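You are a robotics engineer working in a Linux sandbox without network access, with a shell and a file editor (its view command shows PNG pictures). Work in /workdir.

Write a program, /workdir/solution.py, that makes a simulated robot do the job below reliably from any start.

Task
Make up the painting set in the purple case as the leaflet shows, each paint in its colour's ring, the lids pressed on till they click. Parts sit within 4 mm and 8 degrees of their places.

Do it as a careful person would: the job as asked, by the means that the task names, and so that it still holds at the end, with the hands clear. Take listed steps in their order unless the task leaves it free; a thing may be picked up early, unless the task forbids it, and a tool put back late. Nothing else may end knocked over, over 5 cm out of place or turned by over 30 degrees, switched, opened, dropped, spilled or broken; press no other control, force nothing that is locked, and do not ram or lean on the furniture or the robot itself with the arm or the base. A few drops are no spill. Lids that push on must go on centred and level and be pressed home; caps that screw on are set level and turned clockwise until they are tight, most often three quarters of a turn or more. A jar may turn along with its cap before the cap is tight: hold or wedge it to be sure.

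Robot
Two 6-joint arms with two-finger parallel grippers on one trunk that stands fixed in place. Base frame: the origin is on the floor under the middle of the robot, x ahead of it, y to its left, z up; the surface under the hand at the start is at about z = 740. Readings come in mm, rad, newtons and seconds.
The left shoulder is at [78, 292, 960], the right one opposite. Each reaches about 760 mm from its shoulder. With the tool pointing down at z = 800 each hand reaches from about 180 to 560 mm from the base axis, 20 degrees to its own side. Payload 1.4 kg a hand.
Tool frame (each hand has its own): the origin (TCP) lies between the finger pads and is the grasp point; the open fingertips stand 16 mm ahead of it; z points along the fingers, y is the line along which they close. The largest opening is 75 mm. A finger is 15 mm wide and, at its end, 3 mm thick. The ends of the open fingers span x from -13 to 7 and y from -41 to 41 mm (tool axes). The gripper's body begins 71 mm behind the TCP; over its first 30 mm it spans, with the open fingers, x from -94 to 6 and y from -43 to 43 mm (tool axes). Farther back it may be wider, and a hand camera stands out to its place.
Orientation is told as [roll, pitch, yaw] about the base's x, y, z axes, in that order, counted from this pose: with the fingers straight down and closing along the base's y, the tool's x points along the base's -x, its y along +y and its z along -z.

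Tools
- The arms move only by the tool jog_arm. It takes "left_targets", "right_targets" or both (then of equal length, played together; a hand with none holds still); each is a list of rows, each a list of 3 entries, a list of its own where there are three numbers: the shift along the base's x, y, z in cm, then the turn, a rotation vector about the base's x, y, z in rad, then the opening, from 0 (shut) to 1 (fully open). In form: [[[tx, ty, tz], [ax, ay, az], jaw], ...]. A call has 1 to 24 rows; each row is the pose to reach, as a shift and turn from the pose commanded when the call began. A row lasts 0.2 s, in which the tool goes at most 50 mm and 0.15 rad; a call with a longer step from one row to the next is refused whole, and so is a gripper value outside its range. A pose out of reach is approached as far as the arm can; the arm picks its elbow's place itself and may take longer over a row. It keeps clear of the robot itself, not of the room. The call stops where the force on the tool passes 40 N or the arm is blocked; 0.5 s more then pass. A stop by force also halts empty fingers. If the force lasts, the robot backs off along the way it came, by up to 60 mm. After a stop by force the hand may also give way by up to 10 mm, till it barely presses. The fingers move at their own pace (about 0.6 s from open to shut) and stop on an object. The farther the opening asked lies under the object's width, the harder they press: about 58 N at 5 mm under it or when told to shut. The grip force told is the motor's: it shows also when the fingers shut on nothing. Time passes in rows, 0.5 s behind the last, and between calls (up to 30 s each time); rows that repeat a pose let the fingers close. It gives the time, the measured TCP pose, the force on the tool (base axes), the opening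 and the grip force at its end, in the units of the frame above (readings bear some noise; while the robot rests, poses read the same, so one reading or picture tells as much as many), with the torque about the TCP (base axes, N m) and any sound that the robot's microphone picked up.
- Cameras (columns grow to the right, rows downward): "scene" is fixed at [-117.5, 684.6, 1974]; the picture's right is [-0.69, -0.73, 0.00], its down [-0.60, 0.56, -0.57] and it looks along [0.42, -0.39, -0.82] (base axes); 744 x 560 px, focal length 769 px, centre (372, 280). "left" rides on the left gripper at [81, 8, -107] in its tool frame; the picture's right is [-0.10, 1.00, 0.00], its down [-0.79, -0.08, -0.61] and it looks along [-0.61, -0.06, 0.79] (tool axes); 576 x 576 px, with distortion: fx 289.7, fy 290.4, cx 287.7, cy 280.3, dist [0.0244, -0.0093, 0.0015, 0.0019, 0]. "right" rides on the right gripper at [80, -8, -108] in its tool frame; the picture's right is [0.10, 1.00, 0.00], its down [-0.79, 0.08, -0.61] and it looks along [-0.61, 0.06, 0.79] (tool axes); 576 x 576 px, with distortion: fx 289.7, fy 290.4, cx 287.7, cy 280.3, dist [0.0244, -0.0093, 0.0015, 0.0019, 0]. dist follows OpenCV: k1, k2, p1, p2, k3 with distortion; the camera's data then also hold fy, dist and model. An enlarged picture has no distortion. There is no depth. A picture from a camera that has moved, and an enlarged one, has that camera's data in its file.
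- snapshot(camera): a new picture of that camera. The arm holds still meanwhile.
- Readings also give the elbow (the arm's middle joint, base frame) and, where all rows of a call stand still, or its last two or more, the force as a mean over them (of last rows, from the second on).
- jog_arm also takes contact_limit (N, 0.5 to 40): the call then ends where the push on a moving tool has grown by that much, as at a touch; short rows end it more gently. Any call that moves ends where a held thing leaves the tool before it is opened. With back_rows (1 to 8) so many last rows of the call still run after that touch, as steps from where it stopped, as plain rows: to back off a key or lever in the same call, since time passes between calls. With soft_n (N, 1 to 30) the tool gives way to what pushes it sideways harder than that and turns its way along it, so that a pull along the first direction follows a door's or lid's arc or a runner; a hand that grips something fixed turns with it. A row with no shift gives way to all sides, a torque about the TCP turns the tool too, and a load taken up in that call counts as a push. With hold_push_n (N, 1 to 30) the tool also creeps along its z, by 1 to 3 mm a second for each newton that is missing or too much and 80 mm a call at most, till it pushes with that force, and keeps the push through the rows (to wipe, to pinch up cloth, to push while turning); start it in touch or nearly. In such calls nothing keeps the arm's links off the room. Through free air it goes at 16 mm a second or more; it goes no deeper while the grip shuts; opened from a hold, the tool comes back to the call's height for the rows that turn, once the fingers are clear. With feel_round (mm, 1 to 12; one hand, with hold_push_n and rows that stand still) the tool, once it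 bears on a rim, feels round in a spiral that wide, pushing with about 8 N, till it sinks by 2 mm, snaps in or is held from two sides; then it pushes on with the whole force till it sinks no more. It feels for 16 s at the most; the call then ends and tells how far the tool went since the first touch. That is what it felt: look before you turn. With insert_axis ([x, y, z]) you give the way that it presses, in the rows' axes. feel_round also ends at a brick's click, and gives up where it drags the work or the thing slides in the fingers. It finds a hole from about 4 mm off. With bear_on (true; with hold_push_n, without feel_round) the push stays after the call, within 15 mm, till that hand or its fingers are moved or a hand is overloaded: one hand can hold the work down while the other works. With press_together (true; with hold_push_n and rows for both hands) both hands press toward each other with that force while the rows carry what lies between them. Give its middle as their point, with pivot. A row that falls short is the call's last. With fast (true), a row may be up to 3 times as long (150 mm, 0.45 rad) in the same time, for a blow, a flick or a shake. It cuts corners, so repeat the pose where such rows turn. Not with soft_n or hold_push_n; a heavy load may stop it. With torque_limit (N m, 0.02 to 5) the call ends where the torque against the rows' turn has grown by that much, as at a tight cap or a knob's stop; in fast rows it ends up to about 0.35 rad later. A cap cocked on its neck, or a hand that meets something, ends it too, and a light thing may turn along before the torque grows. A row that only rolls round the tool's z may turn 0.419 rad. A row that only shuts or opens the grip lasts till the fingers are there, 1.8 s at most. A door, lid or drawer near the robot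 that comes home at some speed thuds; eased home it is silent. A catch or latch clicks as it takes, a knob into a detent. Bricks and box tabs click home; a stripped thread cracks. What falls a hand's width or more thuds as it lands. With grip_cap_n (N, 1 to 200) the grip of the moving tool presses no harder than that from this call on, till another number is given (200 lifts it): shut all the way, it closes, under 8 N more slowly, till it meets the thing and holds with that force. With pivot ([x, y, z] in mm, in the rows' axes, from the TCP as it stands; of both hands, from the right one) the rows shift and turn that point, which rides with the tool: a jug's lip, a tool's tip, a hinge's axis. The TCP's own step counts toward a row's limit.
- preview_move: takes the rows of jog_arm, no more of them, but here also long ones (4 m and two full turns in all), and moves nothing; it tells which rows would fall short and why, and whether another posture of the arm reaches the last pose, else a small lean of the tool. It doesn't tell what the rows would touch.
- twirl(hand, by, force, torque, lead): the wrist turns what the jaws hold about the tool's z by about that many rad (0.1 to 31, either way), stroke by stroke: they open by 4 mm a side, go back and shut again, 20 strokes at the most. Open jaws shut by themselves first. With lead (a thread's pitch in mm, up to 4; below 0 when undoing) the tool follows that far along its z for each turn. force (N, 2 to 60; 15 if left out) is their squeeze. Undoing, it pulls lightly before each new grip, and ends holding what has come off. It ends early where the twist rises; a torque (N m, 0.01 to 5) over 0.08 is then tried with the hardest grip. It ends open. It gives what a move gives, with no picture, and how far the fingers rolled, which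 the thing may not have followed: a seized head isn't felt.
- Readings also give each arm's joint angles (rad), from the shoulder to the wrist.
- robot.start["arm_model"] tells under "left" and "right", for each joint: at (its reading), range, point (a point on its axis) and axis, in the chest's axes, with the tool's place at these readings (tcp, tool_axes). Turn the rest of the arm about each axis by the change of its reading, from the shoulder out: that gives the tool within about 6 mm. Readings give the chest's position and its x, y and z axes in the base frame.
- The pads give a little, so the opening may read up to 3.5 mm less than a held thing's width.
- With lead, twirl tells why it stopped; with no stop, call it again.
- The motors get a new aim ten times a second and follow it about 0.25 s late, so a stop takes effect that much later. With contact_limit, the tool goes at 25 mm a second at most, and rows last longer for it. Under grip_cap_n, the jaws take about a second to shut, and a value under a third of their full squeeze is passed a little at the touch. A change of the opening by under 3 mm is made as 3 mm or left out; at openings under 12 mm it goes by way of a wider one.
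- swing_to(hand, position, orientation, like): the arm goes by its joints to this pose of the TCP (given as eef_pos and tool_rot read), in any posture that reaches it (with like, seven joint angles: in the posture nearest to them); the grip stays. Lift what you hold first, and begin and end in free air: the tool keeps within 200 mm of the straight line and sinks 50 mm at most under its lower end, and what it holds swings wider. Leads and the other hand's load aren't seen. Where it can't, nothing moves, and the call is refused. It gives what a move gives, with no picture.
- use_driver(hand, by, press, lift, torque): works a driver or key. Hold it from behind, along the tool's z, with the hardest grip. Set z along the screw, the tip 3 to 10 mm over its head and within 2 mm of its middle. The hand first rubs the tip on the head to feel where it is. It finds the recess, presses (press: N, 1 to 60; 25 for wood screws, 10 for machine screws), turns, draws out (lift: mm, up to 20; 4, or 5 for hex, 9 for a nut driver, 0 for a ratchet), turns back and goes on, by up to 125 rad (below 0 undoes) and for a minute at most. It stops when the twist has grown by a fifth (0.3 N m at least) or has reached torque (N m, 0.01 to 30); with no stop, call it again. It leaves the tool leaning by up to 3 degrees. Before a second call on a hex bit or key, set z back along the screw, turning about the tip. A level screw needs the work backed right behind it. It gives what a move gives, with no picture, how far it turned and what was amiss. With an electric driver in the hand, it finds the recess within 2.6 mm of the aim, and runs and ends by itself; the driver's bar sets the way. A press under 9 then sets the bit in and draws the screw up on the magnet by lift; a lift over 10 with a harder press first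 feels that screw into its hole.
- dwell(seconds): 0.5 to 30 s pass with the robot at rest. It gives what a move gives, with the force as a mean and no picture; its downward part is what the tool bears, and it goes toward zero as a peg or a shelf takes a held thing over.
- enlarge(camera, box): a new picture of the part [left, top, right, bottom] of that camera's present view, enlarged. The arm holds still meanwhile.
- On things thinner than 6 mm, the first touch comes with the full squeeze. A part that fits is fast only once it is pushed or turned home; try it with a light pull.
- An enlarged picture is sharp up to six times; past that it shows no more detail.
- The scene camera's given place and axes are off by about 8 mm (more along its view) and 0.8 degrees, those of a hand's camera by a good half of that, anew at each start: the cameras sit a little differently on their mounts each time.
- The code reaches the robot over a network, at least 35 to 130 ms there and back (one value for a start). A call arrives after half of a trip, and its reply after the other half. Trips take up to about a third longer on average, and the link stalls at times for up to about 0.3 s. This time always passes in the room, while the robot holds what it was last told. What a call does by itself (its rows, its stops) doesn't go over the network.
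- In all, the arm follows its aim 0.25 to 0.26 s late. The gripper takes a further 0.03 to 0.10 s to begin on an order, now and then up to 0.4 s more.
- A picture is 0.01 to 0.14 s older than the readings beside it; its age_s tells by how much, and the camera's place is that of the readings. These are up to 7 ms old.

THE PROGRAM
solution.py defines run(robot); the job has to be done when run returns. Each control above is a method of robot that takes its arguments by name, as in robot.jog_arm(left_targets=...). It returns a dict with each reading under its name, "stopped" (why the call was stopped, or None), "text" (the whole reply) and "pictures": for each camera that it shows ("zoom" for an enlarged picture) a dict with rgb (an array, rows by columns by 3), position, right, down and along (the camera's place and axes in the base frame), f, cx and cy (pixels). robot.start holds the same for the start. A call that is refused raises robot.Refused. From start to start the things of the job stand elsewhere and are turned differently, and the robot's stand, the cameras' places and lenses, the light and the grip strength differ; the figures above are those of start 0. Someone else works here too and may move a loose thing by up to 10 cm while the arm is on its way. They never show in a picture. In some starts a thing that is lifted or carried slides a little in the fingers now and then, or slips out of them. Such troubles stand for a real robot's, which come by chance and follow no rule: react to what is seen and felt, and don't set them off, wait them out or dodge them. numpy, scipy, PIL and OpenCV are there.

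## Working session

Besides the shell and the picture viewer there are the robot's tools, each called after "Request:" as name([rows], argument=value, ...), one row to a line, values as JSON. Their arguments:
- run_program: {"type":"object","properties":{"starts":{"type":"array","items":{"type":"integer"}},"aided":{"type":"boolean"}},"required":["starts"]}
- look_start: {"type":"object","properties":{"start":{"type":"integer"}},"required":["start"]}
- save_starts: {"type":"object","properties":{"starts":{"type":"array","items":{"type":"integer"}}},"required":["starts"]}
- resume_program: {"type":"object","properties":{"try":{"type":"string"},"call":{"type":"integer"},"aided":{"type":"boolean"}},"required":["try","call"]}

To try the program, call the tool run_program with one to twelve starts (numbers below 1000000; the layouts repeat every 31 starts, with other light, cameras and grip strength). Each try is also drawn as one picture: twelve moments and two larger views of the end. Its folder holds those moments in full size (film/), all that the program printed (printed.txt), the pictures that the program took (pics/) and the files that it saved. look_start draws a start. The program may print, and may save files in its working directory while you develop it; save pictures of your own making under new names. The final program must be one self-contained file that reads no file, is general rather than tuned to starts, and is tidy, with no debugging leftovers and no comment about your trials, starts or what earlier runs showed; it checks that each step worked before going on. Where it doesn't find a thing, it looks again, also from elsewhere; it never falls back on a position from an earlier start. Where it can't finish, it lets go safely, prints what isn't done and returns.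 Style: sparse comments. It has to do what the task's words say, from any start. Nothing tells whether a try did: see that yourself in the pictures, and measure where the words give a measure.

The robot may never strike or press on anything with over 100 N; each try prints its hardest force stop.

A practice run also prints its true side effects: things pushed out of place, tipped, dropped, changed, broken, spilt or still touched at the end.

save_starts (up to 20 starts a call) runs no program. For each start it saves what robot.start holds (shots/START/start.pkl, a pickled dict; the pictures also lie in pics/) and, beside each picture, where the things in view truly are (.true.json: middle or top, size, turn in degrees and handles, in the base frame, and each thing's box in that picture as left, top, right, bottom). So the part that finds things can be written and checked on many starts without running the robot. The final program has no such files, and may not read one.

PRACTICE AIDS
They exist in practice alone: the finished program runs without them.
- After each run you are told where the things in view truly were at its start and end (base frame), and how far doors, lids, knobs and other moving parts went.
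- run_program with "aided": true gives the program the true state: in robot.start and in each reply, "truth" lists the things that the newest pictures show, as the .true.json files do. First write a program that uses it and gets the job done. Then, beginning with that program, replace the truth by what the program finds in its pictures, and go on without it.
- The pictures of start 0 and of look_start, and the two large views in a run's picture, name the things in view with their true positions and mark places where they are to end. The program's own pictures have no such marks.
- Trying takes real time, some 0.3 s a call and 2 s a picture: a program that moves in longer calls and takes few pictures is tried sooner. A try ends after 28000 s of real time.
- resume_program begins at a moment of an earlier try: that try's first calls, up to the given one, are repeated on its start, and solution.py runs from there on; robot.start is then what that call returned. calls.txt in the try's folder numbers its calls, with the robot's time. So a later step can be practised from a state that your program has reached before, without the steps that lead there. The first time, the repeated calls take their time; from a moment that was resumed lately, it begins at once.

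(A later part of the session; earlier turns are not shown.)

```bash
cd /workdir && cat src/55_world.py src/57_plan.py
```

```text
COUNTS = {"lid": len(PAINTS), "brush": len(SLOTS)}
LID_ON, BRUSH_REST = FLOOR + 20.5, 12.0


def home(model, place):
    """Where a part ends, in the case's frame."""
    return flat(*{**FIGURES, **PAINTS, **SLOTS}[place], 0, LID_ON if model.name == "lid" else FLOOR)


class Part:
    """`pose` is None while it is not known where the part lies; `near` is where it was last."""

    def __init__(self, model):
        self.model, self.pose, self.place, self.near = model, None, None, None
        self.setbacks, self.tried = 0, []

    def lose(self):
        if self.pose is not None:
            self.near, self.pose, self.place = self.xy, None, None

    @property
    def xy(self):
        return self.pose[:2, 3]

    @property
    def range(self):
        return min(norm(self.xy - root(hand)[:2]) for hand in SIDE)

    def wariness(self, T):
        """A cost for tool poses that are turned like those which have failed on this part."""
        return sum(3 * np.exp(10 * ((T[:, :3, :3] * R).sum((1, 2)) - 3)) for R in self.tried)


def level(T):
    return flat(*T[:2, 3], yaw_of(T), T[2, 3])


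def rectangle(x0, x1, y0, y1):
    return np.array([[x0, y0, 0], [x1, y0, 0], [x1, y1, 0], [x0, y1, 0]], float)


def disc(radius):
    n = int(radius)
    return (norm(vec(*np.mgrid[-n:n + 1, -n:n + 1])) <= radius).astype(np.uint8)


class World:
    """The table as seen so far: its bare places, the leaflet, the brushes' rest and the parts."""
    LOW, HIGH, CELL = np.array([0.0, -800.0]), np.array([1100.0, 900.0]), 2.0

    def __init__(self, cal):
        self.cal, self.rests, self.leaflet = cal, {}, None
        self.kit = [Part(model) for name, model in MODELS.items() for _ in range(COUNTS.get(name, 1))]
        self.grid = vec(*np.meshgrid(*[np.arange(a, b, self.CELL) for a, b in zip(self.LOW, self.HIGH)]))
        self.seen, self.green, self.pale, self.dark = np.zeros((4,) + self.grid.shape[:2], bool)
        self.mat = np.zeros(self.grid.shape[:2], np.float32)

    @property
    def parts(self):
        return [p for p in self.kit if p.pose is not None]

    def cell(self, P):
        return (P[..., :2] - self.LOW) / self.CELL

    def on_case(self, P, margin=0.0):
        case = self.cal.case()
        return (abs((P[..., :2] - case[:2, 3]) @ case[:2, :2]) < [160 + margin, 104 + margin]).all(-1)

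    def behind_leaflet(self, P):
        if self.leaflet is None:
            return np.full(P.shape[:-1], -1.0)
        Q = (P[..., :2] - self.leaflet[:2, 3]) @ self.leaflet[:2, :2]
        return np.where(abs(Q[..., 1]) < 225, Q[..., 0], -1.0)

    def chart(self, view, cam):
        logs, shown, P = view.plan_view(cam, TABLE, self.LOW, self.HIGH, self.CELL)
        shown &= norm(P[..., :2] - cam[:2, 3]) < 2.2 * (cam[2, 3] - TABLE)
        light, plain = logs.mean(-1) - view.light, abs(greenness(logs) - 0.02) < 0.065
        self.seen |= shown
        self.green |= shown & table_green(logs)
        self.pale |= shown & plain & (light > -0.7)
        self.dark |= shown & plain & (light < -0.8)
        dark = cv2.morphologyEx((self.dark & ~self.green).astype(np.float32), cv2.MORPH_OPEN, disc(5))
        self.mat = 3 * cv2.morphologyEx(dark, cv2.MORPH_CLOSE, disc(20))

    def unseen(self, xy):
        """How many cells round a spot have not shown in any picture."""
        return (~self.seen & (norm(self.grid - xy) < 150)).sum()

    def find_leaflet(self):
        """Its foot is the long border between the table and paper behind the case."""
        side = (self.pale & ~self.green).astype(np.float32)[::2, ::2] - self.green[::2, ::2]
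        P = self.grid[::2, ::2]
        d = P - self.cal.case()[:2, 3]
        allowed = (d[..., 0] > 120) & (d[..., 0] < 420) & (abs(d[..., 1]) < 160)
        best = 0.45
        for yaw in np.arange(-14, 15, 2) * DEG:
            Q = vec(*np.meshgrid(np.arange(-80, 81, 4), np.arange(-216, 217, 4))) @ rz(yaw)[:2, :2]
            template = (np.sign(Q[..., 0]) * (abs(Q) < [18, 205]).all(-1)).astype(np.float32)
            score = cv2.filter2D(side, -1, template / abs(template).sum()) * allowed
            if score.max() > best:
                best, self.leaflet = score.max(), flat(*P.reshape(-1, 2)[score.argmax()], yaw)

    def grounds(self, model, xy):
        """The heights at which the foot of a part may lie here, the likeliest first."""
        if self.on_case(xy):
            under = [(p.model, self.pose_of(p)) for p in self.parts if p.place]
            return [TABLE + FOAM] + [T[2, 3] + m.height for m, T in under if norm(T[:2, 3] - xy) < 22]
        z = TABLE + float(sample(self.mat, self.cell(xy)[None, None])[0, 0])
        return [TABLE + BRUSH_REST, z] if model.name == "brush" else [z]

    def ground(self, model, T):
        return min(self.grounds(model, T[:2, 3]), key=lambda z: abs(z - T[2, 3]))

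    def heights(self, without=None):
        """How high things stand over the table, cell by cell."""
        H = np.maximum(self.mat, (1.8 * self.behind_leaflet(self.grid)).clip(0, 320).astype(np.float32))

        def draw(T, P, height):
            cv2.fillPoly(H, [np.round(self.cell(apply(T, P)) * 8).astype(np.int32)], float(height), shift=3)

        for T in self.rests.values():
            draw(T, rectangle(-22, 22, -45, 51), 5)
            draw(T, rectangle(-22, 22, -40, -26), 14)
            draw(T, rectangle(-22, 22, 28, 42), 14)
        case = self.cal.case()
        draw(case, rectangle(-160, 160, -104, 104), RIM)
        draw(case, rectangle(-153, 153, -97, 97), FOAM)
        for slot in SLOTS:
            draw(case, lifted(CASE.holes[slot], 0), FLOOR)
        for part in sorted(self.parts, key=lambda p: self.pose_of(p)[2, 3] + p.model.height):
            if part is not without:
                T = self.pose_of(part)
                draw(T, lifted(part.model.rim, 0), T[2, 3] - TABLE + part.model.height + 1)
        return H

    def pose_of(self, part):
        return self.cal.case() @ home(part.model, part.place) if part.place else part.pose

    def clearance(self, H, P):
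        """The least height of each set of points over the map H."""
        i = self.cell(P).round().astype(int)
        under = H[i[..., 1].clip(0, H.shape[0] - 1), i[..., 0].clip(0, H.shape[1] - 1)]
        return (P[..., 2] - TABLE - under).min(-1)

    def bare_spots(self, H, radius):
        bare = cv2.morphologyEx(self.green.astype(np.uint8), cv2.MORPH_CLOSE, disc(16)) & (H == 0)
        room = cv2.distanceTransform(bare.astype(np.uint8), cv2.DIST_L2, 5)[::5, ::5] * self.CELL
        P = self.grid[::5, ::5]
        room[(P[..., 0] > 660) | (abs(P[..., 1]) > 600)] = 0
        spots = []
        while room.max() > radius:
            spots.append(P.reshape(-1, 2)[np.minimum(room, radius + 35).argmax()])
            room[norm(P - spots[-1]) < 45] = 0
        return np.reshape(spots, (-1, 2))

    def loose(self, name=None):
        return [p for p in self.parts if not p.place and name in (None, p.model.name)]

    def lost(self, name=None):
        return [p for p in self.kit if p.pose is None and name in (None, p.model.name)]

    def places(self, name):
        """The places that are ready for such a part."""
        taken = [p.place for p in self.kit if p.model.name == name]
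        pots = [p.place for p in self.kit if p.place and p.model.name in PAINTS]
        return [p for p in {"brush": SLOTS, "lid": pots}.get(name, [name]) if p not in taken]

    def put(self, part, T):
        """Takes note of where a part lies, and of the rest under a brush."""
        part.pose = level(T)
        if part.model.name == "brush" and not self.on_case(part.xy, 20) and T[2, 3] > TABLE + BRUSH_REST - 4:
            self.rests[part] = part.pose

    def absorb(self, fit):
        """Takes a sighting as the known part nearest to it, or as one that was missing."""
        T, name = fit.pose, fit.model.name
        here = [p for p in self.loose() if norm(p.xy - T[:2, 3]) < (30 if p.model is fit.model else 20)]
        same = [p for p in here if p.model is fit.model] + self.lost(name)
        if name not in COUNTS and fit.share > 0.7:
            same += self.loose(name)
        if same:
            for part in here:
                part.lose()
            self.put(same[0], T)


HEADINGS = np.arange(36) * 10 * DEG
TILTS = np.array([0, 10, 19, 27, 34, 40, 45, 49, 52, 55, 58, 60, -14, -26, -36]) * DEG
PAD = resample(np.array([[5.7, 16.3], [-6.5, 16.3], [-46, -27.5], [5.7, -27.5]]), 0.5)
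# A grip is rated with the whole pad and with parts of it, as the hand may stand high or off its mark.
SPANS = np.array([[-1, 1], [-1, 0.4], [-0.4, 1], [-1.2, 0], [0, 1.2]])
STOPOVER, STRETCHED = 9.0, 8.0
RELEASE = 8.0


def pad_span(tilt, height):
    """From the TCP: the pad's lowest level, and how far back and ahead it reaches within `height` above that."""
    Q = np.insert(PAD, 1, 0, axis=1) @ attitude(0, tilt).T
    low = Q[:, 2].min()
    x = Q[Q[:, 2] <= low + height, 0]
    return low, x.min(), x.max()


def pinch(P, N, back, ahead):
    """For pads from x = back to ahead closing along y: the middle, the width and how askew the contacts push."""
    inside = (P[:, 0] > back) & (P[:, 0] < ahead)
    if inside.sum() < 8:
        return 0.0, 0.0, np.pi
    P, N = P[inside], N[inside]
    touch = [s * P[:, 1] > (s * P[:, 1]).max() - 0.35 for s in (1, -1)]
    width, (a, b) = np.ptp(P[:, 1]), [P[t, 0] for t in touch]
    skew = np.arctan2(max(a.min() - b.max(), b.min() - a.max(), 0), width)
    slope = max(np.arcsin(max(N[t, 0].min(), -N[t, 0].max(), 0)) for t in touch)
    return (P[:, 1].max() + P[:, 1].min()) / 2, width, max(skew, 0.7 * slope)


class Grasps:
    """The ways to hold a part, as arrays; `pose` is the tool in the part's frame."""

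    def __init__(self, model):
        rows = list(self.of_brush() if model.name == "brush" else self.of_upright(model))
        self.pose, self.heading, self.tilt, self.width, self.opening, self.cost = map(np.array, zip(*rows))
        if model.name == "brush":
            self.twins = pose((0, 0, 5)) @ pose(R=ry(np.arange(-6, 7) * 12 * DEG)) @ pose((0, 0, -5))
        else:
            n = model.symmetry or len(HEADINGS)
            self.twins = flat(0, 0, np.arange(n) * 2 * np.pi / n, 0)

    @staticmethod
    def of_brush():
        for i in (9, 27):
            for j, tilt in enumerate(TILTS[:8]):
                low, back, ahead = pad_span(tilt, 4)
                for lean in np.arange(-4, 5) * 12 * DEG:
                    G = pose((0, 0, 5), rz(HEADINGS[i]) @ rx(lean)) @ pose((-(back + ahead) / 2, 0, -3.5 - low),
                                                                          attitude(0, tilt))
                    yield G, i, j, 10.0, 24.0, (lean / 0.5) ** 2

    @staticmethod
    def of_upright(model):
        rim, foot = resample(model.rim, 0.5), 3.0 if model.name == "lid" else 12.0 if model.name in PAINTS else 7.0
        for j, tilt in enumerate(TILTS):
            low, back, ahead = pad_span(tilt, min(model.height - 1.5 - foot, 9))
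            _, far_back, far_ahead = pad_span(tilt, model.height + 2 - foot)
            half = min((ahead - back) / 2, 11)
            middle = back + half
            for i, heading in enumerate(HEADINGS):
                P, N = rim @ rz(heading)[:2, :2], outward(rim) @ rz(heading)[:2, :2]
                options = []
                for shift in np.arange(-9, 10, 1.5) if model.symmetry else (0,):
                    pinches = [pinch(P, N, *span) for span in shift + half * SPANS]
                    askew = np.array([p[2] for p in pinches]) / (DEG * np.array([18, 18, 18, 26, 26]))
                    options.append(((askew ** 2).sum() + (shift / 12) ** 2, shift, *pinches[0][:2]))
                cost, shift, y, width = min(options)
                x = shift - middle
                swept = P[(P[:, 0] > x + far_back - 3) & (P[:, 0] < x + far_ahead + 3), 1]
                if cost < 4:
                    yield (pose(R=rz(heading)) @ pose((x, y, foot - low), attitude(0, tilt)), i, j, width,
                           min(2 * abs(swept - y).max() + 14, 75), cost + 2 * (tilt < 0))


class Move:
    """One pick and place: `grasp` is the tool in the part's frame; `goal` is a pose in the case or on the table."""

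    def __init__(self, hand, grasps, i, goal, place, cost):
        self.hand, self.index, self.goal, self.place, self.cost = hand, i, goal, place, cost
        self.grasp, self.width, self.opening = grasps.pose[i], grasps.width[i], grasps.opening[i]


class Drag:
    """Shut fingertips, GAP mm over a part's top at `grasp` in its frame, bear on it and draw it along by `pull`."""
    GAP, STROKE, FORCE = 4.0, 13.0, 3.0
    index, opening, place = None, 0.0, None

    def __init__(self, hand, grasp, pull, cost):
        self.hand, self.grasp, self.pull, self.cost = hand, grasp, pull, cost


class Planner:
    def __init__(self, world):
        self.world, self.cal = world, world.cal
        self.grasps = {}

    def points(self, hand, T, opening, margin=0.0):
        P, side = hand_points(self.cal.mount(hand))
        spread = (np.asarray(opening)[..., None] * side / 2)[..., None] * T[..., None, :3, 1]
        return apply(T, P) + spread - margin * (side == 0)[:, None] * UP

    def maps(self, part):
        H = self.world.heights(part)
        return H, cv2.dilate(H, disc(1.5)), cv2.dilate(H, disc(4))

    def strain(self, hand, T, opening, maps, margin=2.0):
        """The cost of standing at tool poses: infinite out of reach or in collision.

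        All but the fingers keep `margin` mm over things."""
        shape, T = T.shape[:-2], T.reshape(-1, 4, 4)
        opening, cost = np.broadcast_to(opening, shape).ravel(), np.full(len(T), np.inf)
        q, spare = inverse(hand, inv(self.cal.base(hand)) @ T)
        i = np.flatnonzero((spare > 0.5) & (q > LOW - 0.15).all(1) & (q < HIGH + 0.15).all(1))
        q, spare[i] = self.cal.joints(hand, T[i])
        both = np.array([q, self.cal.joints(hand, raised(T[i], 50))[0]])
        room = np.delete(np.minimum(both - LOW, HIGH - both), 2, axis=2).min((0, 2), initial=9)
        ok = (room > 0.03) & (spare[i] > 0.5) & (q[:, 2] < 2.6)
        ok &= (crowding(hand, forward(hand, both), opening[i]) == 0).all(0)
        i, room = i[ok], room[ok]
        for k in range(0, len(i), 2000):
            some = i[k:k + 2000]
            P = self.points(hand, T[some], opening[some], margin)
            tight, wide = [self.world.clearance(H, P) for H in maps[1:]]
            cost[some] = np.where(tight < 0, np.inf, 2.0 * (wide < 0) + (2 - tight).clip(0))
        tilt = np.arccos((-T[i, 2, 2]).clip(-1, 1))
        cost[i] += (tilt / 0.75) ** 4 + 4 * (1 - room / 0.25).clip(0) ** 2 + 6 * (1 - spare[i] / 20).clip(0) ** 3
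        return cost.reshape(shape)

    def plan(self, part, places, busy=None, before=None):
        """The first move of the cheapest way into one of the places, by way of the table where need be."""
        model, case, maps = part.model, self.cal.case(), self.maps(part)
        if model.name not in self.grasps:
            self.grasps[model.name] = Grasps(model)
        g = self.grasps[model.name]
        goals = np.concatenate([home(model, place) @ g.twins for place in places])
        around = [H + min(part.pose[2, 3] - self.world.ground(model, part.pose), 0) for H in maps]
        take, leave, target = {}, {}, {}
        for hand in SIDE:
            T = part.pose @ g.pose
            take[hand] = self.strain(hand, T, g.opening, around) + g.cost + 1.0 * (hand != busy) + part.wariness(T)
            if before:
                take[hand] += 8 * ((np.arange(len(T)) != before.index) | (hand != before.hand))
            kinds = np.flatnonzero((g.heading == 0) | bool(model.symmetry))
            T = raised(case @ goals, short_of_home(model))[:, None] @ g.pose[kinds]
            cost = 2 * self.strain(hand, T, g.width[kinds] + (2 if model.name == "brush" else RELEASE), maps, 4)
            tilt = TILTS[g.tilt[kinds]]
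            cost += len(part.tried) * (tilt / 0.5) ** 2 + (tilt / DEG - 48).clip(0)
            leave[hand], target[hand] = np.full(len(g.pose), np.inf), np.zeros((len(g.pose), 2), int)
            if model.symmetry:
                leave[hand][kinds], target[hand][kinds, 0] = cost.min(0), cost.argmin(0)
            else:
                for n, k in enumerate(kinds):
                    alike = g.tilt == g.tilt[k]
                    leave[hand][alike], target[hand][alike, 0] = cost[:, n].min(), cost[:, n].argmin()
                    target[hand][alike, 1] = g.heading[alike]
        moves = []
        for hand in SIDE:
            i = (take[hand] + leave[hand]).argmin()
            k, back = target[hand][i]
            moves.append(Move(hand, g, i, goals[k] @ flat(0, 0, -HEADINGS[back], 0), places[k // len(g.twins)],
                              take[hand][i] + leave[hand][i]))
        if min(m.cost for m in moves) > STOPOVER:
            moves += self.by_table(model, g, maps, take, leave)
        best, easiest = min(moves, key=lambda m: m.cost), min(cost.min() for cost in take.values())
        if model.name != "brush" and easiest > STRETCHED and (part.range > 620 or np.isinf(best.cost)):
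            drag = min((self.drag(hand, part, around) for hand in SIDE), key=lambda m: m.cost + 2 * (m.hand != busy))
            best = drag if drag.cost < easiest + 3 else best
        return best if np.isfinite(best.cost) else None

    def by_table(self, model, g, maps, take, leave):
        spots = self.world.bare_spots(maps[0], model.radius + 12)
        if not len(spots):
            return []
        turned = (np.arange(len(HEADINGS))[:, None] + g.heading) % len(HEADINGS)
        costs = {}
        for hand in SIDE:
            table = np.full((len(spots), len(HEADINGS), len(TILTS)), np.inf, np.float32)
            for j in set(g.tilt):
                alike = np.flatnonzero(g.tilt == j)
                i = alike[g.cost[alike].argmin()]
                T = flat(spots[:, :1], spots[:, 1:], HEADINGS - HEADINGS[g.heading[i]]) @ g.pose[i]
                table[:, :, j] = self.strain(hand, T, g.opening[alike].max(), maps)
            costs[hand] = table[:, turned, g.tilt]
        to_go = dict(leave)
        for _ in range(3):
            onward = np.min([(costs[h] + to_go[h] + g.cost).min(2) for h in SIDE], 0) + STOPOVER
            via = {h: (costs[h] + onward[..., None]).reshape(-1, len(g.pose)) for h in SIDE}
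            to_go = {h: np.minimum(leave[h], via[h].min(0)) for h in SIDE}
        moves = []
        for hand in SIDE:
            total = take[hand] + via[hand].min(0)
            i = total.argmin()
            spot, k = divmod(via[hand][:, i].argmin(), len(HEADINGS))
            moves.append(Move(hand, g, i, flat(*spots[spot], HEADINGS[k]), None, total[i]))
        return moves

    def refuge(self, hand, part, held):
        """The easiest pose on the table in which to set the held part down."""
        maps = self.maps(part)
        spots = self.world.bare_spots(maps[0], part.model.radius + 12)
        goals = np.r_[part.pose[None], flat(spots[:, :1], spots[:, 1:], HEADINGS).reshape(-1, 4, 4)]
        cost = self.strain(hand, goals @ inv(held), RELEASE + 2 * abs(held[1, 3]) + 2 * part.model.radius, maps)
        return goals[np.argmin(cost + norm(goals[:, :2, 3] - part.xy) / 100)]

    def drag(self, hand, part, maps):
        """The best way to draw a part toward an arm, if possible by its far edge. The hand lies on its side."""
        model, inward = part.model, unit((root(hand) - part.pose[:3, 3]) * [1, 1, 0])
        azimuth, slants = np.arctan2(-inward[1], -inward[0]), np.arange(45, 73, 3) * DEG
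        R = np.concatenate([attitude(azimuth + s * np.pi / 2, 0, -s * slants) for s in (1, -1)])
        tips = R[:, :, 2] * 16.3 - R[:, :, 1] * np.sign(R[:, 2:, 1]) * 2.7
        rim, best = lifted(model.rim, 0) @ part.pose[:3, :3].T, Drag(hand, None, None, np.inf)
        for angle, (beyond, doubt) in itertools.product(np.array([0, 25, -25, 50, -50]) * DEG, ((5, 0), (2, 2), (-6, 7))):
            pull = rz(angle) @ inward
            path = pose(np.linspace(0, 3 * Drag.STROKE, 5)[:, None] * pull)
            if self.world.clearance(maps[0], apply(path, part.pose[:3, 3] + 1.15 * rim + 1.5 * UP)).min() < 0:
                continue
            edge = (rim[abs(rim @ np.cross(UP, pull)) < 5] @ -pull).max()
            T = pose(part.pose[:3, 3] + UP * model.height - (edge + beyond) * pull - tips, R)
            cost = self.strain(hand, path[:, None] @ T, 0.0, maps, 4).max(0) + doubt + (angle / 0.5) ** 2 + part.wariness(T)
            if cost.min() < best.cost:
                best = Drag(hand, inv(part.pose) @ raised(T[cost.argmin()], Drag.GAP), pull, cost.min())
        return best


def short_of_home(model):
    """How far above its end a part is let go, so that the fingers stay off the case."""
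    return 3.0 if model.name in FIGURES or model.name == "brush" else 0.0
```

```bash
cd /workdir && cat src/60_sight.py
```

```text
def body_points(model):
    return np.r_[lifted(model.rim[::2], 0), lifted(model.rim[::2], model.height)]


def in_frame(T, mm, deg):
    """A prior whose spreads are given along the axes of T."""
    M = np.kron(np.eye(2), T[:3, :3])
    return M @ stiffness(mm, deg) @ M.T


class Sight:
    """Keeps the calibration and the world up to date from pictures."""

    def __init__(self, rig, world):
        self.rig, self.cal, self.world = rig, rig.cal, world

    def mask(self, view, cam, bodies):
        """Hides (model, pose) pairs in a copy of the view."""
        view = copy.copy(view)
        view.hidden = view.hidden.copy()
        for model, T in bodies:
            P = apply(T, body_points(model))
            depth = (P - cam[:3, 3]) @ cam[:3, 2]
            if depth.min() > 10:
                view.hide(view.project(cam, P), 1.0 * view.f / depth.mean())
        return view

    def before(self, view, cam, part, T):
        """Hides what stands between the camera and a part at T."""
        view = copy.copy(view)
        view.hidden = view.hidden.copy()
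        limit = (T[:3, 3] - cam[:3, 3]) @ cam[:3, 2] - 15
        top = vec(*np.mgrid[-160:160:33j, -104:104:21j], RIM).reshape(-1, 3)
        for P in [apply(self.cal.case(), top)] + [apply(S, body_points(model)) for model, S in self.bodies(part)]:
            depth = (P - cam[:3, 3]) @ cam[:3, 2]
            P = P[(depth > 10) & (depth < limit)]
            if len(P) > 2 and P[:, 2].max() > T[2, 3]:
                view.hide(view.project(cam, P), 8)
        return view

    def bodies(self, without=None):
        return [(p.model, self.world.pose_of(p)) for p in self.world.parts if p is not without]

    def case_corners(self, margin=25):
        return apply(self.cal.case(), [[x * (160 + margin), y * (104 + margin), FOAM] for x in (-1, 1) for y in (-1, 1)])

    def case(self, view, bodies=(), rough=False):
        """The case's pose as it shows in this view, or None."""
        filled = [p.place for p in self.world.parts if p.place]
        cam = self.cal.camera(view)
        view = self.mask(view, cam, bodies)
        eye = inv(self.cal.case()) @ cam
        if rough:
            eye = align_case_roughly(view, eye, stiffness(20, 4))
        eye, information, good, share = align_case(view, eye, stiffness(10, 3), filled)
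        if good < 25 or share < (0.6 if good < 60 else 0.4):
            note("no case", view.name, good, share)  # dev
            return None
        noise = stiffness(0.05, 0.01) if view.name == "scene" else stiffness(0.5, 0.15)
        surprise = self.cal.learn(view.name, lambda x: inv(self.cal.case(x)) @ self.cal.camera(view, x), eye,
                                  information, noise)
        cam = self.cal.camera(view)
        eye = align_case(view, inv(self.cal.case()) @ cam, stiffness(1.0, 0.25), filled, (4, 3), eye)[0]
        note("case", view.name, good, share, surprise)  # dev
        return cam @ inv(eye)

    def fingers(self, view):
        mount, information = align_fingers(view, self.cal.mount(view.name), (12, 8, 4, 3))
        if information is None:
            return False
        self.cal.learn(view.name, lambda x: self.cal.mount(view.name, x), mount, information, stiffness(0.4, 0.15))
        return True

    def fit_at(self, view, xy, choices, span):
        """The best fit round a spot, at any height that the part may lie at there, or None."""
        model, cam = choices[0][0], self.cal.camera(view)
        prior = FAR_OFF if view.name == "scene" else ASKEW if self.world.on_case(xy, 20) or model.name == "brush" else LYING
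        best = None
        for z in self.world.grounds(model, xy):
            fit = best_fit(view, cam, np.r_[xy, z], choices, span, prior)
            if fit and (best is None or fit.share > best.share + 0.1):
                best = fit
        return best

    def closer(self, view, fit):
        """The same thing, told from its likes in an enlarged picture, or None."""
        view = self.rig.look_at(view.name, apply(fit.pose, body_points(fit.model) * [3, 3, 1]))
        choices = [(fit.model, yaw_of(fit.pose))] if fit.model.name == "brush" else UPRIGHTS
        closer = self.fit_at(view, fit.pose[:2, 3], choices, 16)
        note("closer", fit.model.name, fit.pose[:3, 3], fit.share, closer and (closer.model.name, closer.share))  # dev
        return closer

    def scan(self, view, low, high):
        """Takes in the parts that show on the table between two corners."""
        world = self.world

        def skip(P):
            return world.on_case(P, 6) or world.behind_leaflet(P) > 0

        for fit in detect(view, self.cal.camera(view), low, high, skip, self.fit_at):
            known = any(norm(p.xy - fit.pose[:2, 3]) < 20 for p in world.loose(fit.model.name))
            fit = fit if known or view.name == "scene" else self.closer(view, fit)
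            if fit and not skip(fit.pose[:3, 3]):
                world.absorb(fit)
        note("scan", view.name, "lost", [p.model.name for p in world.lost()])  # dev

    def seek(self, view, part, xy):
        """Looks for one part all round a spot, also on the case and among other things."""
        world, model, eye = self.world, part.model, self.cal.camera(view)[:3, 3]
        for place in world.places(model.name) * (model.name != "lid"):
            if self.seated(view, model, place, 0.65):
                part.pose, part.place = self.cal.case() @ home(model, place), place
                return
        known = [unit(apply(T, UP * m.height) - eye) for m, T in self.bodies() if m is model or m.name not in PAINTS]
        spots = [xy + d for d in itertools.product(np.arange(-150, 151, 50), repeat=2)]
        fits = [self.fit_at(view, spot, turns_of(model), 30) for spot in spots if world.behind_leaflet(spot) < 0]
        fits = [f for f in fits if f and f.model is model]
        for fit in sorted(fits, key=lambda f: -f.share):
            ray = apply(fit.pose, UP * model.height) - eye
            if all(norm(unit(ray) - k) * norm(ray) > 12 for k in known):
                known.append(unit(ray))
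                fit = self.closer(view, fit)
                if fit and fit.model is model:
                    world.put(part, fit.pose)
                    return

    def lying(self, view, part, span=22):
        """The part's pose where it is thought to lie, or None."""
        model, cam = part.model, self.cal.camera(view)
        choices = [(model, yaw_of(part.pose) + a * DEG) for a in ((0, -9, 9) if model.symmetry else (0,))]
        free = self.fit_at(view, part.xy, choices, span)
        if free is None:
            free = Fit(view.about(cam, part.pose[:3, 3], 70), cam, model, part.pose, LYING, (7, 4, 2.5, 1.5, 1))
            if free.share < 0.7:
                return None
        T = flat(*free.pose[:2, 3], yaw_of(free.pose), self.world.ground(model, free.pose))
        fit = Fit(view.about(cam, T[:3, 3], 70), cam, model, T, stiffness([15, 15, 1.5], [0.5, 0.5, 15]), (1.5, 1, 1),
                  free.pose)
        fit = (fit if fit.share > free.share - 0.2 else free).sharpen(view, cam)
        note("lying", model.name, between(part.pose, fit.pose)[:3], fit.pose[2, 3], fit.share, free.share, fit.shown)  # dev
        show(view, cam, fit)  # dev
        return fit.pose if fit.share > 0.5 else None

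    def confirm(self, view, model, T, prior):
        """The pose of a part that is expected at T, or None."""
        cam = self.cal.camera(view)
        fits = [Fit(view, cam, model, T, prior, reaches).sharpen(view, cam) for reaches in ((1,), (3, 2, 1.5, 1))]
        fit = max(fits, key=lambda f: f.crisp + 0.15 * f.share)
        note("confirm", model.name, between(T, fit.pose)[:3], between(T, fit.pose)[3:] / DEG, fit.share, fit.crisp, fit.shown)  # dev
        show(view, cam, fit)  # dev
        return fit.pose if fit.share + fit.crisp > 0.9 else None

    def in_jaws(self, view, part):
        """The pose of the part between the open fingers, or None."""
        view = self.before(view, self.cal.camera(view), part, part.pose)
        T = self.confirm(view, part.model, part.pose, stiffness([2.5, 2.5, 1], [1, 1, 2]))
        return self.lying(view, part, 12) if T is None else T

    def under_lid(self, view, T, lid):
        """The pose of a lid at T, moved to where its pot shows; `lid` is where the held lid is."""
        pot = raised(T, FLOOR - LID_ON)
        colour = min(PAINTS, key=lambda c: norm(apply(self.cal.case(), [*PAINTS[c], 0])[:2] - T[:2, 3]))
        view = self.mask(view, self.cal.camera(view), [(MODELS["lid"], lid)])
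        seen = self.confirm(view, Sunk(MODELS[colour], FOAM - FLOOR + 1), pot, stiffness([1.2, 1.2, 0.7], 0.3))
        return T if seen is None else pose((seen - pot)[:3, 3]) @ T

    def in_hand(self, view, part, held):
        """The part's pose in the tool's frame, looked for about `held`, or None."""
        model, cam = part.model, self.cal.camera(view)
        tool = cam @ inv(self.cal.mount(view.name))
        guess = tool @ held
        view = self.before(view, cam, part, guess)
        near, straight, wide = [in_frame(tool, *s) for s in (([2, 1, 2], [1, 2.5, 2]), ([8, 1, 8], [0.3, 0.3, 1]),
                                                             ([10, 1.5, 10], [3, 15, 8]))]
        fits = [Fit(view, cam, model, guess, prior, reaches).sharpen(view, cam, near)
                for prior, reaches in ((near, (1,)), (straight, (2.5, 1.5, 1)), (near, (2.5, 1.5, 1, 1)))]
        slid = []
        for x, z, pitch in itertools.product((0, -5, 5), (0, -5, 5, 10), (0, -12, 12)):
            start = nudged(guess, np.r_[tool[:3, :3] @ [x, 0, z], tool[:3, 1] * pitch * DEG])
            slid += [Fit(view, cam, model, start, prior, (4, 2.5, 1.5, 1)) for prior in (wide, straight)[:1 + (x == 0)]]
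        for fit in sorted(slid, key=lambda f: -f.share):
            if len(fits) < 8 and all(norm(between(f.pose, fit.pose) * [1, 1, 1, 25, 25, 25]) > 1.2 for f in fits):
                fits.append(fit.sharpen(view, cam, wide))

        def merit(fit):
            x = between(guess, fit.pose)
            return fit.crisp + 0.15 * fit.share - 0.03 * np.log1p(x @ near @ x)

        best = max(fits, key=merit)
        note("in hand", between(guess, best.pose)[:3], between(guess, best.pose)[3:] / DEG, best.share, best.crisp, fits.index(best))  # dev
        show(view, cam, best)  # dev
        return inv(tool) @ best.pose if best.share + best.crisp > 0.8 else None

    def seated(self, view, model, place, least=0.4):
        """Whether such a part shows in this place, by its outline and the colour of its top."""
        cam, T = self.cal.camera(view), self.cal.case() @ home(model, place)
        if model.name == "brush":
            fit, top = self.bedded(view, cam, T), 1.0
        else:
            shown = model if model.name == "lid" else Sunk(model, FOAM - FLOOR + 1)
            fit = Fit(view, cam, shown, T, stiffness([1.5, 1.5, 0.7], 2), (2.5, 1.5, 1))
            hue, rim = model.layers[-1]
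            u = view.project(cam, apply(T, rim * [0.5, 0.5, 1]))
            top = (hue_maps(sample(view.log, u[None]), view.white)[hue] * view.shows(u)).mean()
        off = between(T, fit.pose)
        note("seated", model.name, off[:3], off[3:] / DEG, fit.share, fit.shown, top)  # dev
        show(view, cam, fit)  # dev
        return min(fit.share, (1 + top) / 2) > least and norm(off[:3]) < 3.5

    @staticmethod
    def bedded(view, cam, T):
        """The best fit of a brush that lies in its slot at T, or with either end up on the foam."""
        shown, prior = Sunk(MODELS["brush"], 4.7), in_frame(T, [0.7, 1.5, 0.5], [0.5, 1, 0.3])
        fits = [Fit(view, cam, shown, T @ pose((0, 4 * up, 4 * abs(up)), rx(3.7 * up * DEG)), prior, (2.5, 1.5, 1))
                for up in (0, 1, -1)]
        return max(fits, key=lambda f: f.sharpen(view, cam).crisp + 0.3 * f.share + 0.06 * (f is fits[0]))
```

```bash
cd /workdir && cat src/70_job.py
```

```text
STEPS = (list(FIGURES), ["brush"], list(PAINTS), ["lid"])
GRIP = 25.0
HOVER, POISE = 45.0, 12.0
# How a part is edged in: its tip in degrees, mm short of the wall, and the pushes to the wall and down in N.
EDGING = {"brush": (3.0, 3.5, 0.8, 0.6), "lid": (11.0, -2.5, -0.6, 1.2), "other": (9.0, 2.5, 1.0, 0.7)}
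# Row by row: mm below the mouth, and the shares of these four.
STROKE = np.array([[0.5, 1, 1, 0, 0], [0.5, 1, 1, 0, 0.6], [0.5, 1, 1, 0, 1], [0.7, 1, 0.6, 0.3, 1], [1, 1, 0.2, 0.7, 1],
                   [1, 1, 0, 1, 1], [1, 1, 0, 1, 1], [1.5, 0.8, 0, 1, 1], [2, 0.55, 0, 1, 1], [3, 0.3, 0, 0.8, 1],
                   [5, 0.1, 0, 0.5, 1], [8, 0, 0, 0.2, 0.8], [9, 0, 0, 0, 0.6]])
# Try by try: mm by which to aim beyond the place, as distance is what the camera judges worst.
BEYOND = (0, -1.5, 0, 1.5, -3, 3)


def ready(hand):
    return pose((320, 300 * SIDE[hand], 930), attitude(0, 10 * DEG))


def mouth(model):
    """How far above its end a part meets its place."""
    return 9.5 if model.name == "lid" else FOAM - FLOOR


def tipped(T, u, shift, degrees):
    """T shifted along the level direction u, with its edge on that side tipped down."""
    return nudged(T, np.r_[shift * u, degrees * DEG * np.cross(UP, u)])


def succeeds(label, action, *arguments):
    try:
        action(*arguments)
    except Setback as setback:
        print(f"{label}: {setback}")
        note("SETBACK", label, str(setback)[:30])  # dev
        return False
    return True


class Job:
    """One arm works at a time; `held` is the pose in its tool frame of what it holds."""

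    def __init__(self, robot):
        self.rig = Rig(robot)
        self.cal = self.rig.cal
        self.world = World(self.cal)
        self.sight = Sight(self.rig, self.world)
        self.planner = Planner(self.world)
        self.hand, self.held, self.first_case = None, None, None

    # Getting about

    def use(self, hand):
        """Brings this arm out over the table, or none, and the other out of its way."""
        if self.hand not in (None, hand):
            self.travel(ready(self.hand))
            self.rig.go(self.hand, PARKED)
            self.hand = None
        if hand != self.hand:
            self.hand = hand
            self.rig.go(hand, self.cal.joints(hand, ready(hand))[0])

    def stations(self, T, part=None, jaw=0.0):
        """The way up, across and down to a tool pose, no higher than needed."""
        hand, here = self.hand, self.rig.tool(self.hand)
        P = self.planner.points(hand, np.eye(4), max(self.rig.opening(hand), jaw))
        if part:
            P = np.r_[P, apply(self.held, body_points(part.model))]
        H = cv2.dilate(self.world.heights(part), disc(6))
        for detour, z in itertools.product((False, True), np.arange(TABLE + 20, TABLE + 200, 7.0)):
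            tops = [raised(S, max(z - S[2, 3], 0)) for S in (here, T)]
            if detour:
                tops.insert(1, sweep(hand, *tops, 3)[1])
                tops[1][0, 3] = 380
            way = np.concatenate([sweep(hand, A, B, 40) for A, B in zip(tops, tops[1:])])
            if self.world.clearance(H, apply(self.cal.tool(hand, self.rig.joints(hand, way)), P)).min() > 14:
                break
        return tops[int(tops[0][2, 3] < here[2, 3] + 1):] + [T] * int(tops[-1][2, 3] > T[2, 3] + 1)

    def travel(self, T, rest=0):
        self.rig.move(self.hand, *self.stations(T, jaw=75), jaw=75, rest=rest)

    def rise(self, height, jaw=None):
        rig, hand = self.rig, self.hand
        rig.play(hand, np.r_[[rig.sent(hand)] * 2, rig.route(hand, [raised(rig.tool(hand), height)], 15)], jaw)

    # Looking

    def close_up(self, model, T, margin=1.5):
        return self.rig.look_at(self.hand, apply(T, body_points(model) * [margin, margin, 1]))

    def vantage(self, hand, xy, distance, heading, tilt):
        """A tool pose within reach from which a spot shows clear of the fingers, or None."""
        target, mount = np.r_[xy, TABLE], self.cal.mount(hand)
        d, H = target - root(hand), self.world.heights()
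        for f, lean, more in itertools.product((1, 0.7, 0.4), (0, 12, -12, 24, -24, -36, -48), (0, 40)):
            R = attitude(np.arctan2(d[1], d[0]) + heading * f * DEG, (tilt + lean) * DEG)
            T = pose(target - R @ apply(mount, (distance + more) * unit(np.array([0, -0.42, 1]))), R)
            q, spare = self.cal.joints(hand, T)
            free = T[2, 3] > TABLE + 110 and self.world.clearance(H, self.planner.points(hand, T, 75.0)) > 40
            eye = (T @ mount)[:3, 3]
            free &= norm((T[:3, 3] - root(hand))[:2]) > 200 and eye[0] > 140
            free &= not behind_platform(eye, target - [45, 0, 0] - eye)
            if free and spare > 12 and (abs(q - (LOW + HIGH) / 2) < (HIGH - LOW) / 2 - 0.03).all():
                return T
        return None

    def overlook(self, xy, heading=0):
        """A picture of a spot from a hand above it, or None."""
        for hand in sorted(SIDE, key=lambda h: norm(root(h)[:2] - xy) - 200 * (h == self.hand)):
            T = self.vantage(hand, xy, 300, heading, 15)
            if T is not None:
                self.use(hand)
                self.travel(T, rest=4)
                return self.rig.look(hand)
        return None

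    def spot_case(self, view):
        """Looks for the case anywhere in a view."""
        T = view and find_case(view, self.cal.camera(view))
        if T is None:
            return False
        self.cal.x[40:] = T[0, 3], T[1, 3], yaw_of(T)
        self.cal.loosen_case(40)
        closer = self.rig.look_at(view.name, self.sight.case_corners())
        return self.sight.case(closer, self.sight.bodies(), rough=True) is not None

    def locate_case(self):
        self.use(None)
        if not (self.spot_case(self.rig.look("scene")) or
                any(self.spot_case(self.overlook(np.array([420.0, y]))) for y in (0, 200, -200))):
            raise Setback("the case was not found")

    def calibrate(self, hand):
        self.use(hand)
        fingers = 0
        for heading, tilt, distance in ((0, 20, 360), (70, 10, 300), (35, 45, 330), (-35, 45, 330), (-70, 10, 300)):
            T = self.vantage(hand, self.cal.case()[:2, 3], distance, heading, tilt)
            if T is not None:
                self.rig.move(hand, T, rest=4)
                view = self.rig.look(hand)
                if self.sight.case(view, rough=True) is None:
                    self.spot_case(view)
                fingers += fingers < 2 and self.sight.fingers(view)

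    def survey(self):
        """Looks over the table with the scene camera, tile by tile."""
        self.use(None)
        world, size = self.world, np.array([240.0, 440.0])
        lows = [np.array([x, y]) for x in 130 + size[0] * np.arange(3) for y in -610 + size[1] * np.arange(3)]
        views = [self.rig.look_at("scene", rectangle(-55, size[0] + 55, -55, size[1] + 55) + [*low, TABLE]) for low in lows]
        world.seen[:] = False
        for view in views + [self.rig.look("scene")] * (world.leaflet is None):
            world.chart(view, self.cal.camera(view))
        if world.leaflet is None:
            world.find_leaflet()
        for view, low in zip(views, lows):
            self.sight.scan(view, low - 70, low + size + 70)

    def look_for(self, part, xy, heading=0):
        view = self.overlook(xy, heading)
        if view:
            self.world.chart(view, self.cal.camera(view))
            self.sight.scan(view, xy - 230, xy + 230)
            if part.pose is None:
                self.sight.seek(view, part, xy)
        return part.pose is not None

    def search(self, part):
        """Looks where the part was last, then from afar, then on the case and all over the table."""
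        if part.near is not None:
            if self.look_for(part, part.near) or self.look_for(part, part.near, 45):
                return
            self.survey()
        spots = list(itertools.product((210.0, 380.0, 550.0, 700.0), (450.0, 150.0, -150.0, -420.0)))
        while spots and part.pose is None:
            spots.sort(key=lambda xy: self.world.unseen(xy) / 10 - (0 if part.near is None else norm(xy - part.near)))
            self.look_for(part, np.array(spots.pop()))
        if part.pose is None and not self.look_for(part, self.cal.case()[:2, 3]):
            part.setbacks += 2
            raise Setback("it was not found")

    def in_place(self, parts):
        """Those of the parts that show in their places, from one side or another."""
        seen = []
        for heading in (0, 50, -50):
            view = len(seen) < len(parts) and self.overlook(self.cal.case()[:2, 3], heading)
            if view and (self.sight.case(view, self.sight.bodies()) is not None or self.spot_case(view)):
                seen += [p for p in parts if p not in seen and self.sight.seated(view, p.model, p.place)]
        return seen

    # Taking

    def plan(self, part, before=None):
        move = self.planner.plan(part, self.world.places(part.model.name), self.hand, before)
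        if move is None:
            raise Setback("there is no way to take it")
        note("PLAN", part.model.name, part.xy, move.hand, np.arccos(-move.grasp[2, 2]) / DEG, move.place, move.cost)  # dev
        return move

    def approach(self, part):
        """Brings the open hand over the part and sights it there till it is seen at rest; gives the move to make."""
        move = self.plan(part)
        for _ in range(5):
            self.use(move.hand)
            first, hover, jaw = part.xy, raised(part.pose @ move.grasp, HOVER), max(move.opening, 50)
            if not self.rig.arrive(move.hand, *self.stations(hover, jaw=jaw), jaw=jaw):
                part.tried.append(hover[:3, :3])
                move = self.plan(part)
                continue
            for margin in (3.0, 2.0, 2.0):
                last, T = part.pose, self.sight.lying(self.close_up(part.model, part.pose, margin), part)
                if T is None:
                    raise Setback("it is not where it was")
                self.world.put(part, T)
                if margin < 3 and norm(between(last, part.pose)[:2]) < 2.5:
                    break
            else:
                continue
            move = self.plan(part, move if norm(part.xy - first) < 20 else None)
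            off = between(hover, raised(part.pose @ move.grasp, HOVER))
            if move.hand == self.hand and norm(off[:3]) < 12 and norm(off[3:]) < 6 * DEG:
                return move
        raise Setback("the hand does not come to rest over it")

    def descend(self, part, move):
        """Comes down from the hover, and does so again while the hand is seen to be off its mark."""
        rig, hand, top, rows = self.rig, self.hand, HOVER, np.zeros((0, 6))
        for _ in range(3):
            T = part.pose @ move.grasp
            rig.play(hand, np.r_[rows, rig.descent(hand, T, top)], move.opening)
            seen = self.sight.in_jaws(self.close_up(part.model, part.pose), part)
            part.pose, tool = part.pose if seen is None else level(seen), rig.tool(hand)
            off = between(tool, part.pose @ move.grasp)
            across = off[:3] @ tool[:3, 1]
            note("around", off[:3], across, off[3:] / DEG, "miss", between(tool, T)[:3], rig.miss[:3])  # dev
            amiss = norm((off[:3] - across * tool[:3, 1]) * [1, 1, 1.3])
            if amiss < 2.6 and abs(across) < 4 and norm(off[3:]) < 7 * DEG:
                break
            if norm(off[:3]) > 25 or norm(off[3:]) > 30 * DEG:
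                raise Setback("it is not between the fingers")
            rig.miss[:3] += 0.8 * between(tool, T)[:3].clip(-6, 6)
            top, rows = 30, rig.route(hand, [raised(tool, 30)], 15)

    def pick(self, part, move):
        rig, hand = self.rig, self.hand
        rig.grip(hand, GRIP)
        note("gripped", rig.opening(hand), move.width, rig.state[hand + "_gripper_force"])  # dev
        if not -5 < rig.opening(hand) - move.width < 4:
            raise Setback("the fingers missed it")
        self.held = inv(rig.tool(hand)) @ part.pose
        self.held[1, 3] = inv(move.grasp)[1, 3]
        self.sight_hold(part)

    def sight_hold(self, part):
        """Takes note of how the part sits in the fingers; gives the picture, or None where it does not show."""
        view = self.close_up(part.model, self.rig.tool(self.hand) @ self.held)
        held = self.sight.in_hand(view, part, self.held)
        if held is None:
            return None
        self.held = held
        return view

    def drag(self, part, move):
        """Draws the part along in short strokes, for as long as it is seen to follow."""
        rig, hand = self.rig, self.hand
        T, first = raised(part.pose @ move.grasp, -move.GAP), part.pose
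        for stroke in range(3):
            way = move.STROKE * (stroke + np.array([[0, 0, 0, 0, 0.15, 0.5, 0.85, 1, 1]]).T)
            bear = move.FORCE * (0.4 * (way > 0) * move.pull - UP)
            bear[:2] *= 1 if stroke else np.array([[0], [0.5]])
            q = rig.joints(hand, pose(rig.miss[:3] + way * move.pull) @ T)
            rig.play(hand, rig.led(q + rig.push(hand, q, (0, 0, 16), bear)))
            part.pose = led = pose((rig.tool(hand) - T)[:3, 3] * [1, 1, 0]) @ first
            seen = self.sight.in_jaws(self.close_up(part.model, part.pose, 2), part)
            note("DRAG", part.model.name, "tool", (rig.tool(hand) - T)[:3, 3], "part", None if seen is None else between(first, seen) * [1, 1, 1, 57, 57, 57])  # dev
            if seen is not None:
                part.pose = flat(*seen[:2, 3], yaw_of(seen), first[2, 3])
            if seen is None or norm(between(led, seen)[:2]) > 7:
                break
        self.rise(40)
        if between(first, part.pose)[:3] @ move.pull < 5:
            raise Setback("it does not follow the fingertips")

    # Placing

    def carry(self, part, T):
        self.rig.arrive(self.hand, *self.stations(T @ inv(self.held), part), step=35)

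    def release(self):
        self.held = None
        self.rise(40, self.rig.opening(self.hand) + RELEASE)

    def set_down(self, part, goal):
        rig, hand = self.rig, self.hand
        self.carry(part, raised(goal, 20))
        if self.sight_hold(part) is None and rig.opening(hand) < 5:
            raise Setback("it has left the fingers")
        rig.play(hand, rig.descent(hand, raised(goal, -3) @ inv(self.held), 23))
        part.pose = flat(*(rig.tool(hand) @ self.held)[:2, 3], yaw_of(goal), goal[2, 3])
        self.release()

    def low_side(self, part, move, tip, attempt):
        """The level direction, square to the grip, in which the part's leading edge is to lie, and its tip."""
        top, maps = raised(self.cal.case() @ move.goal, mouth(part.model)), self.planner.maps(part)
        ahead = unit(np.cross((top @ inv(self.held))[:3, 1], UP))
        sides = np.array([ahead, -ahead])
        # Pushes are to undo the case's drift; a brush leads with its handle, as the bristles would climb the wall.
        bias = sides @ (self.cal.case() - self.first_case)[:3, 3] / 10
        bias[(sides @ top[:3, 1] > 0) & (part.model.name == "brush")] = np.inf
        for tip in (tip, tip / 2, 0):
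            T = np.array([raised(tipped(top, u, 0, tip), 2) for u in sides]) @ inv(self.held)
            costs = self.planner.strain(self.hand, T, move.width, maps, -1) + bias
            note("sides", costs)  # dev
            if np.isfinite(costs).any():
                return sides[costs.argsort()[attempt // 2 % 2 if costs.max() < 20 else 0]], tip
        raise Setback("its place is out of reach with this hold")

    def poise(self, part, move, offset):
        """Holds the part over its place, at `offset` of the mouth; gives the mouth's pose as it shows from there."""
        rig, hand, model = self.rig, self.hand, part.model
        top, from_above = raised(move.goal, mouth(model)), False
        for left in (2, 1, 0):
            self.carry(part, offset(self.cal.case() @ top))
            view = self.sight_hold(part)
            if view is None:
                raise Setback("it does not show in the fingers")
            now = rig.tool(hand) @ self.held
            self.cal.loosen_case(0 if from_above else 1)
            case = self.sight.case(rig.look(hand), self.sight.bodies(part) + [(model, now)])
            if case is None and left and not from_above:
                from_above = True
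                self.sight_from_above(part)
                continue
            case = self.cal.case() if case is None else case
            off = between(now, offset(case @ top))
            if norm(off[:3]) < 7 and norm(off[3:]) < 6 * DEG:
                break
        note("poise", off[:3], off[3:] / DEG, "miss", rig.miss[:3])  # dev
        end = self.sight.under_lid(view, case @ move.goal, now) if model.name == "lid" else case @ move.goal
        return raised(end, mouth(model))

    def sight_from_above(self, part):
        """Rises and finds the case anew, where it does not show from low over it."""
        rig, hand = self.rig, self.hand
        rig.arrive(hand, raised(rig.tool(hand), 60))
        self.cal.loosen_case(3)
        if self.sight.case(rig.look(hand), self.sight.bodies(part) + [(part.model, rig.tool(hand) @ self.held)]) is None:
            if not any(self.spot_case(rig.look(name)) for name in ("scene", hand)):
                raise Setback("the case is not where it was")

    def edge_in(self, part, move, attempt, aside):
        """One try: dips the leading edge, slides it to the wall and levels the part as it sinks.

        Aims `aside` mm along the grip. Gives where the part has got to from the mouth of its place."""
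        rig, hand, model = self.rig, self.hand, part.model
        tip, short, across, down = EDGING.get(model.name, EDGING["other"])
        u, tip = self.low_side(part, move, tip, attempt)
        top = self.poise(part, move, lambda T: raised(tipped(T, u, -short, tip), POISE))
        grip = rig.tool(hand)[:3, 1]
        goal = pose(aside * grip + BEYOND[attempt] * np.cross(grip, UP)) @ top
        # A nearly straight arm cannot level the part all the way.
        least = np.clip((10 - self.cal.joints(hand, goal @ inv(self.held))[1]) / 3.5, 0, 3)
        T = np.array([raised(tipped(goal, u, -short * s, max(tip * t, least)), -depth) for depth, t, s, _, _ in STROKE])
        T = T @ inv(self.held)
        q = rig.joints(hand, pose(rig.miss[:3]) @ T)
        q = q + rig.push(hand, q, self.held[:3, 3], across * STROKE[:, 3:4] * u - down * STROKE[:, 4:] * UP)
        succeeds(model.name, rig.play, hand, np.r_[rig.descent(hand, T[0], POISE + STROKE[0, 0]), rig.led(q)])
        end = between(top, rig.tool(hand) @ self.held)
        note("EDGE", model.name, "u", u[:2], "end", end[:3], end[3:] / DEG)  # dev
        return end[:3]

    def press(self, force):
        """Bears straight down on the held lid."""
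        rig, hand = self.rig, self.hand
        bear = rig.push(hand, rig.q(hand), self.held[:3, 3], -force * UP)
        rows = rig.sent(hand) + np.array([0, 0, 0.3, 0.6, 0.85, 1, 1, 0.6, 0.25, 0])[:, None] * bear
        note("PRESS", force)  # dev
        rig.play(hand, rows, 0, grip_cap_n=200)

    def insert(self, part, move):
        rig, lid, clicks = self.rig, part.model.name == "lid", self.rig.clicks
        aside = 0.0
        for attempt in range(len(BEYOND)):
            end = self.edge_in(part, move, attempt, aside)
            sunk, aside = end[2] < -3.2, np.clip(aside - 0.6 * end @ rig.tool(self.hand)[:3, 1], -3, 3)
            for force in (22, 28, 34) if lid and sunk else ():
                if rig.clicks == clicks:
                    succeeds("lid", self.press, force)
            if rig.clicks > clicks if lid else sunk:
                break
        else:
            raise Setback("it does not go home")
        part.pose, part.place = self.cal.case() @ move.goal, move.place
        self.release()
        view = rig.look(self.hand)
        self.cal.loosen_case(2)
        self.sight.case(view, self.sight.bodies())
        if not (self.sight.seated(view, part.model, part.place) or lid or self.in_place([part])):
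            part.lose()
            raise Setback("it does not show in its place")

    # The job

    def transfer(self, part):
        """Takes the part to its place, or a stage nearer to it."""
        move = self.approach(part)
        part.tried.append((part.pose @ move.grasp)[:3, :3])
        self.descend(part, move)
        if isinstance(move, Drag):
            self.drag(part, move)
        elif move.place:
            self.pick(part, move)
            self.insert(part, move)
        else:
            self.pick(part, move)
            self.set_down(part, move.goal)
        part.tried.pop()

    def recover(self, part=None):
        """Lifts the hand clear and puts back what it still holds; the part is then to be looked for."""
        rig, hand = self.rig, self.hand
        if hand:
            self.rise(40, rig.opening(hand) + RELEASE if self.held is None else 0)
        if self.held is not None and rig.opening(hand) < 5:
            part.pose, self.held = level(rig.tool(hand) @ self.held), None
        if self.held is not None:
            self.set_down(part, self.planner.refuge(hand, part, self.held))
            self.locate_case()
        if part and not part.place:
            part.lose()

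    def urgency(self, part):
        """Missing parts come first, then far ones, while the case is low, then those beside the arm in use."""
        if part.pose is None:
            return -(part.setbacks // 3), np.inf
        return -(part.setbacks // 3), part.range * 10 if part.range > 640 else SIDE[self.hand or "left"] * part.xy[1]

    def work(self, part):
        if not succeeds(part.model.name, self.search if part.pose is None else self.transfer, part):
            part.setbacks += 1
            any(succeeds(part.model.name, self.recover, part) for _ in range(3))
            self.held = None

    def step(self, names):
        for _ in range(60):
            todo = [p for p in self.world.kit if p.model.name in names and not p.place and p.setbacks < 6]
            todo = [p for p in todo if self.world.places(p.model.name)]
            if todo:
                self.work(max(todo, key=self.urgency))

    def prepare(self):
        self.recover()
        for hand in SIDE:
            self.rig.go(hand, PARKED)
        self.hand = None
        self.locate_case()
        for hand in SIDE:
            self.calibrate(hand)
        self.first_case = self.cal.case()
        self.survey()
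        for part in self.world.kit:
            if part.pose is None:
                self.work(part)

    def review(self):
        """Looks the set over; what does not show in its place is to be done again."""
        lidded = [p.place for p in self.world.parts if p.model.name == "lid"]
        parts = [p for p in self.world.parts if p.place and not (p.model.name in PAINTS and p.place in lidded)]
        amiss = set(parts) - set(self.in_place(parts))
        for part in amiss:
            if part.model.name != "lid":
                part.lose()
        if amiss:
            raise Setback("not seen in place: " + ", ".join(p.model.name for p in amiss))

    def run(self):
        if any(succeeds("start", self.prepare) for _ in range(3)):
            for _ in range(2):
                for names in STEPS:
                    self.step(names)
                if succeeds("review", self.review):
                    break
        any(succeeds("end", self.use, None) for _ in range(3))
        undone = [p.model.name for p in self.world.kit if not p.place]
        print("Not done: " + ", ".join(undone) if undone else "The set is made up.")


def run(robot):
    Job(robot).run()
```

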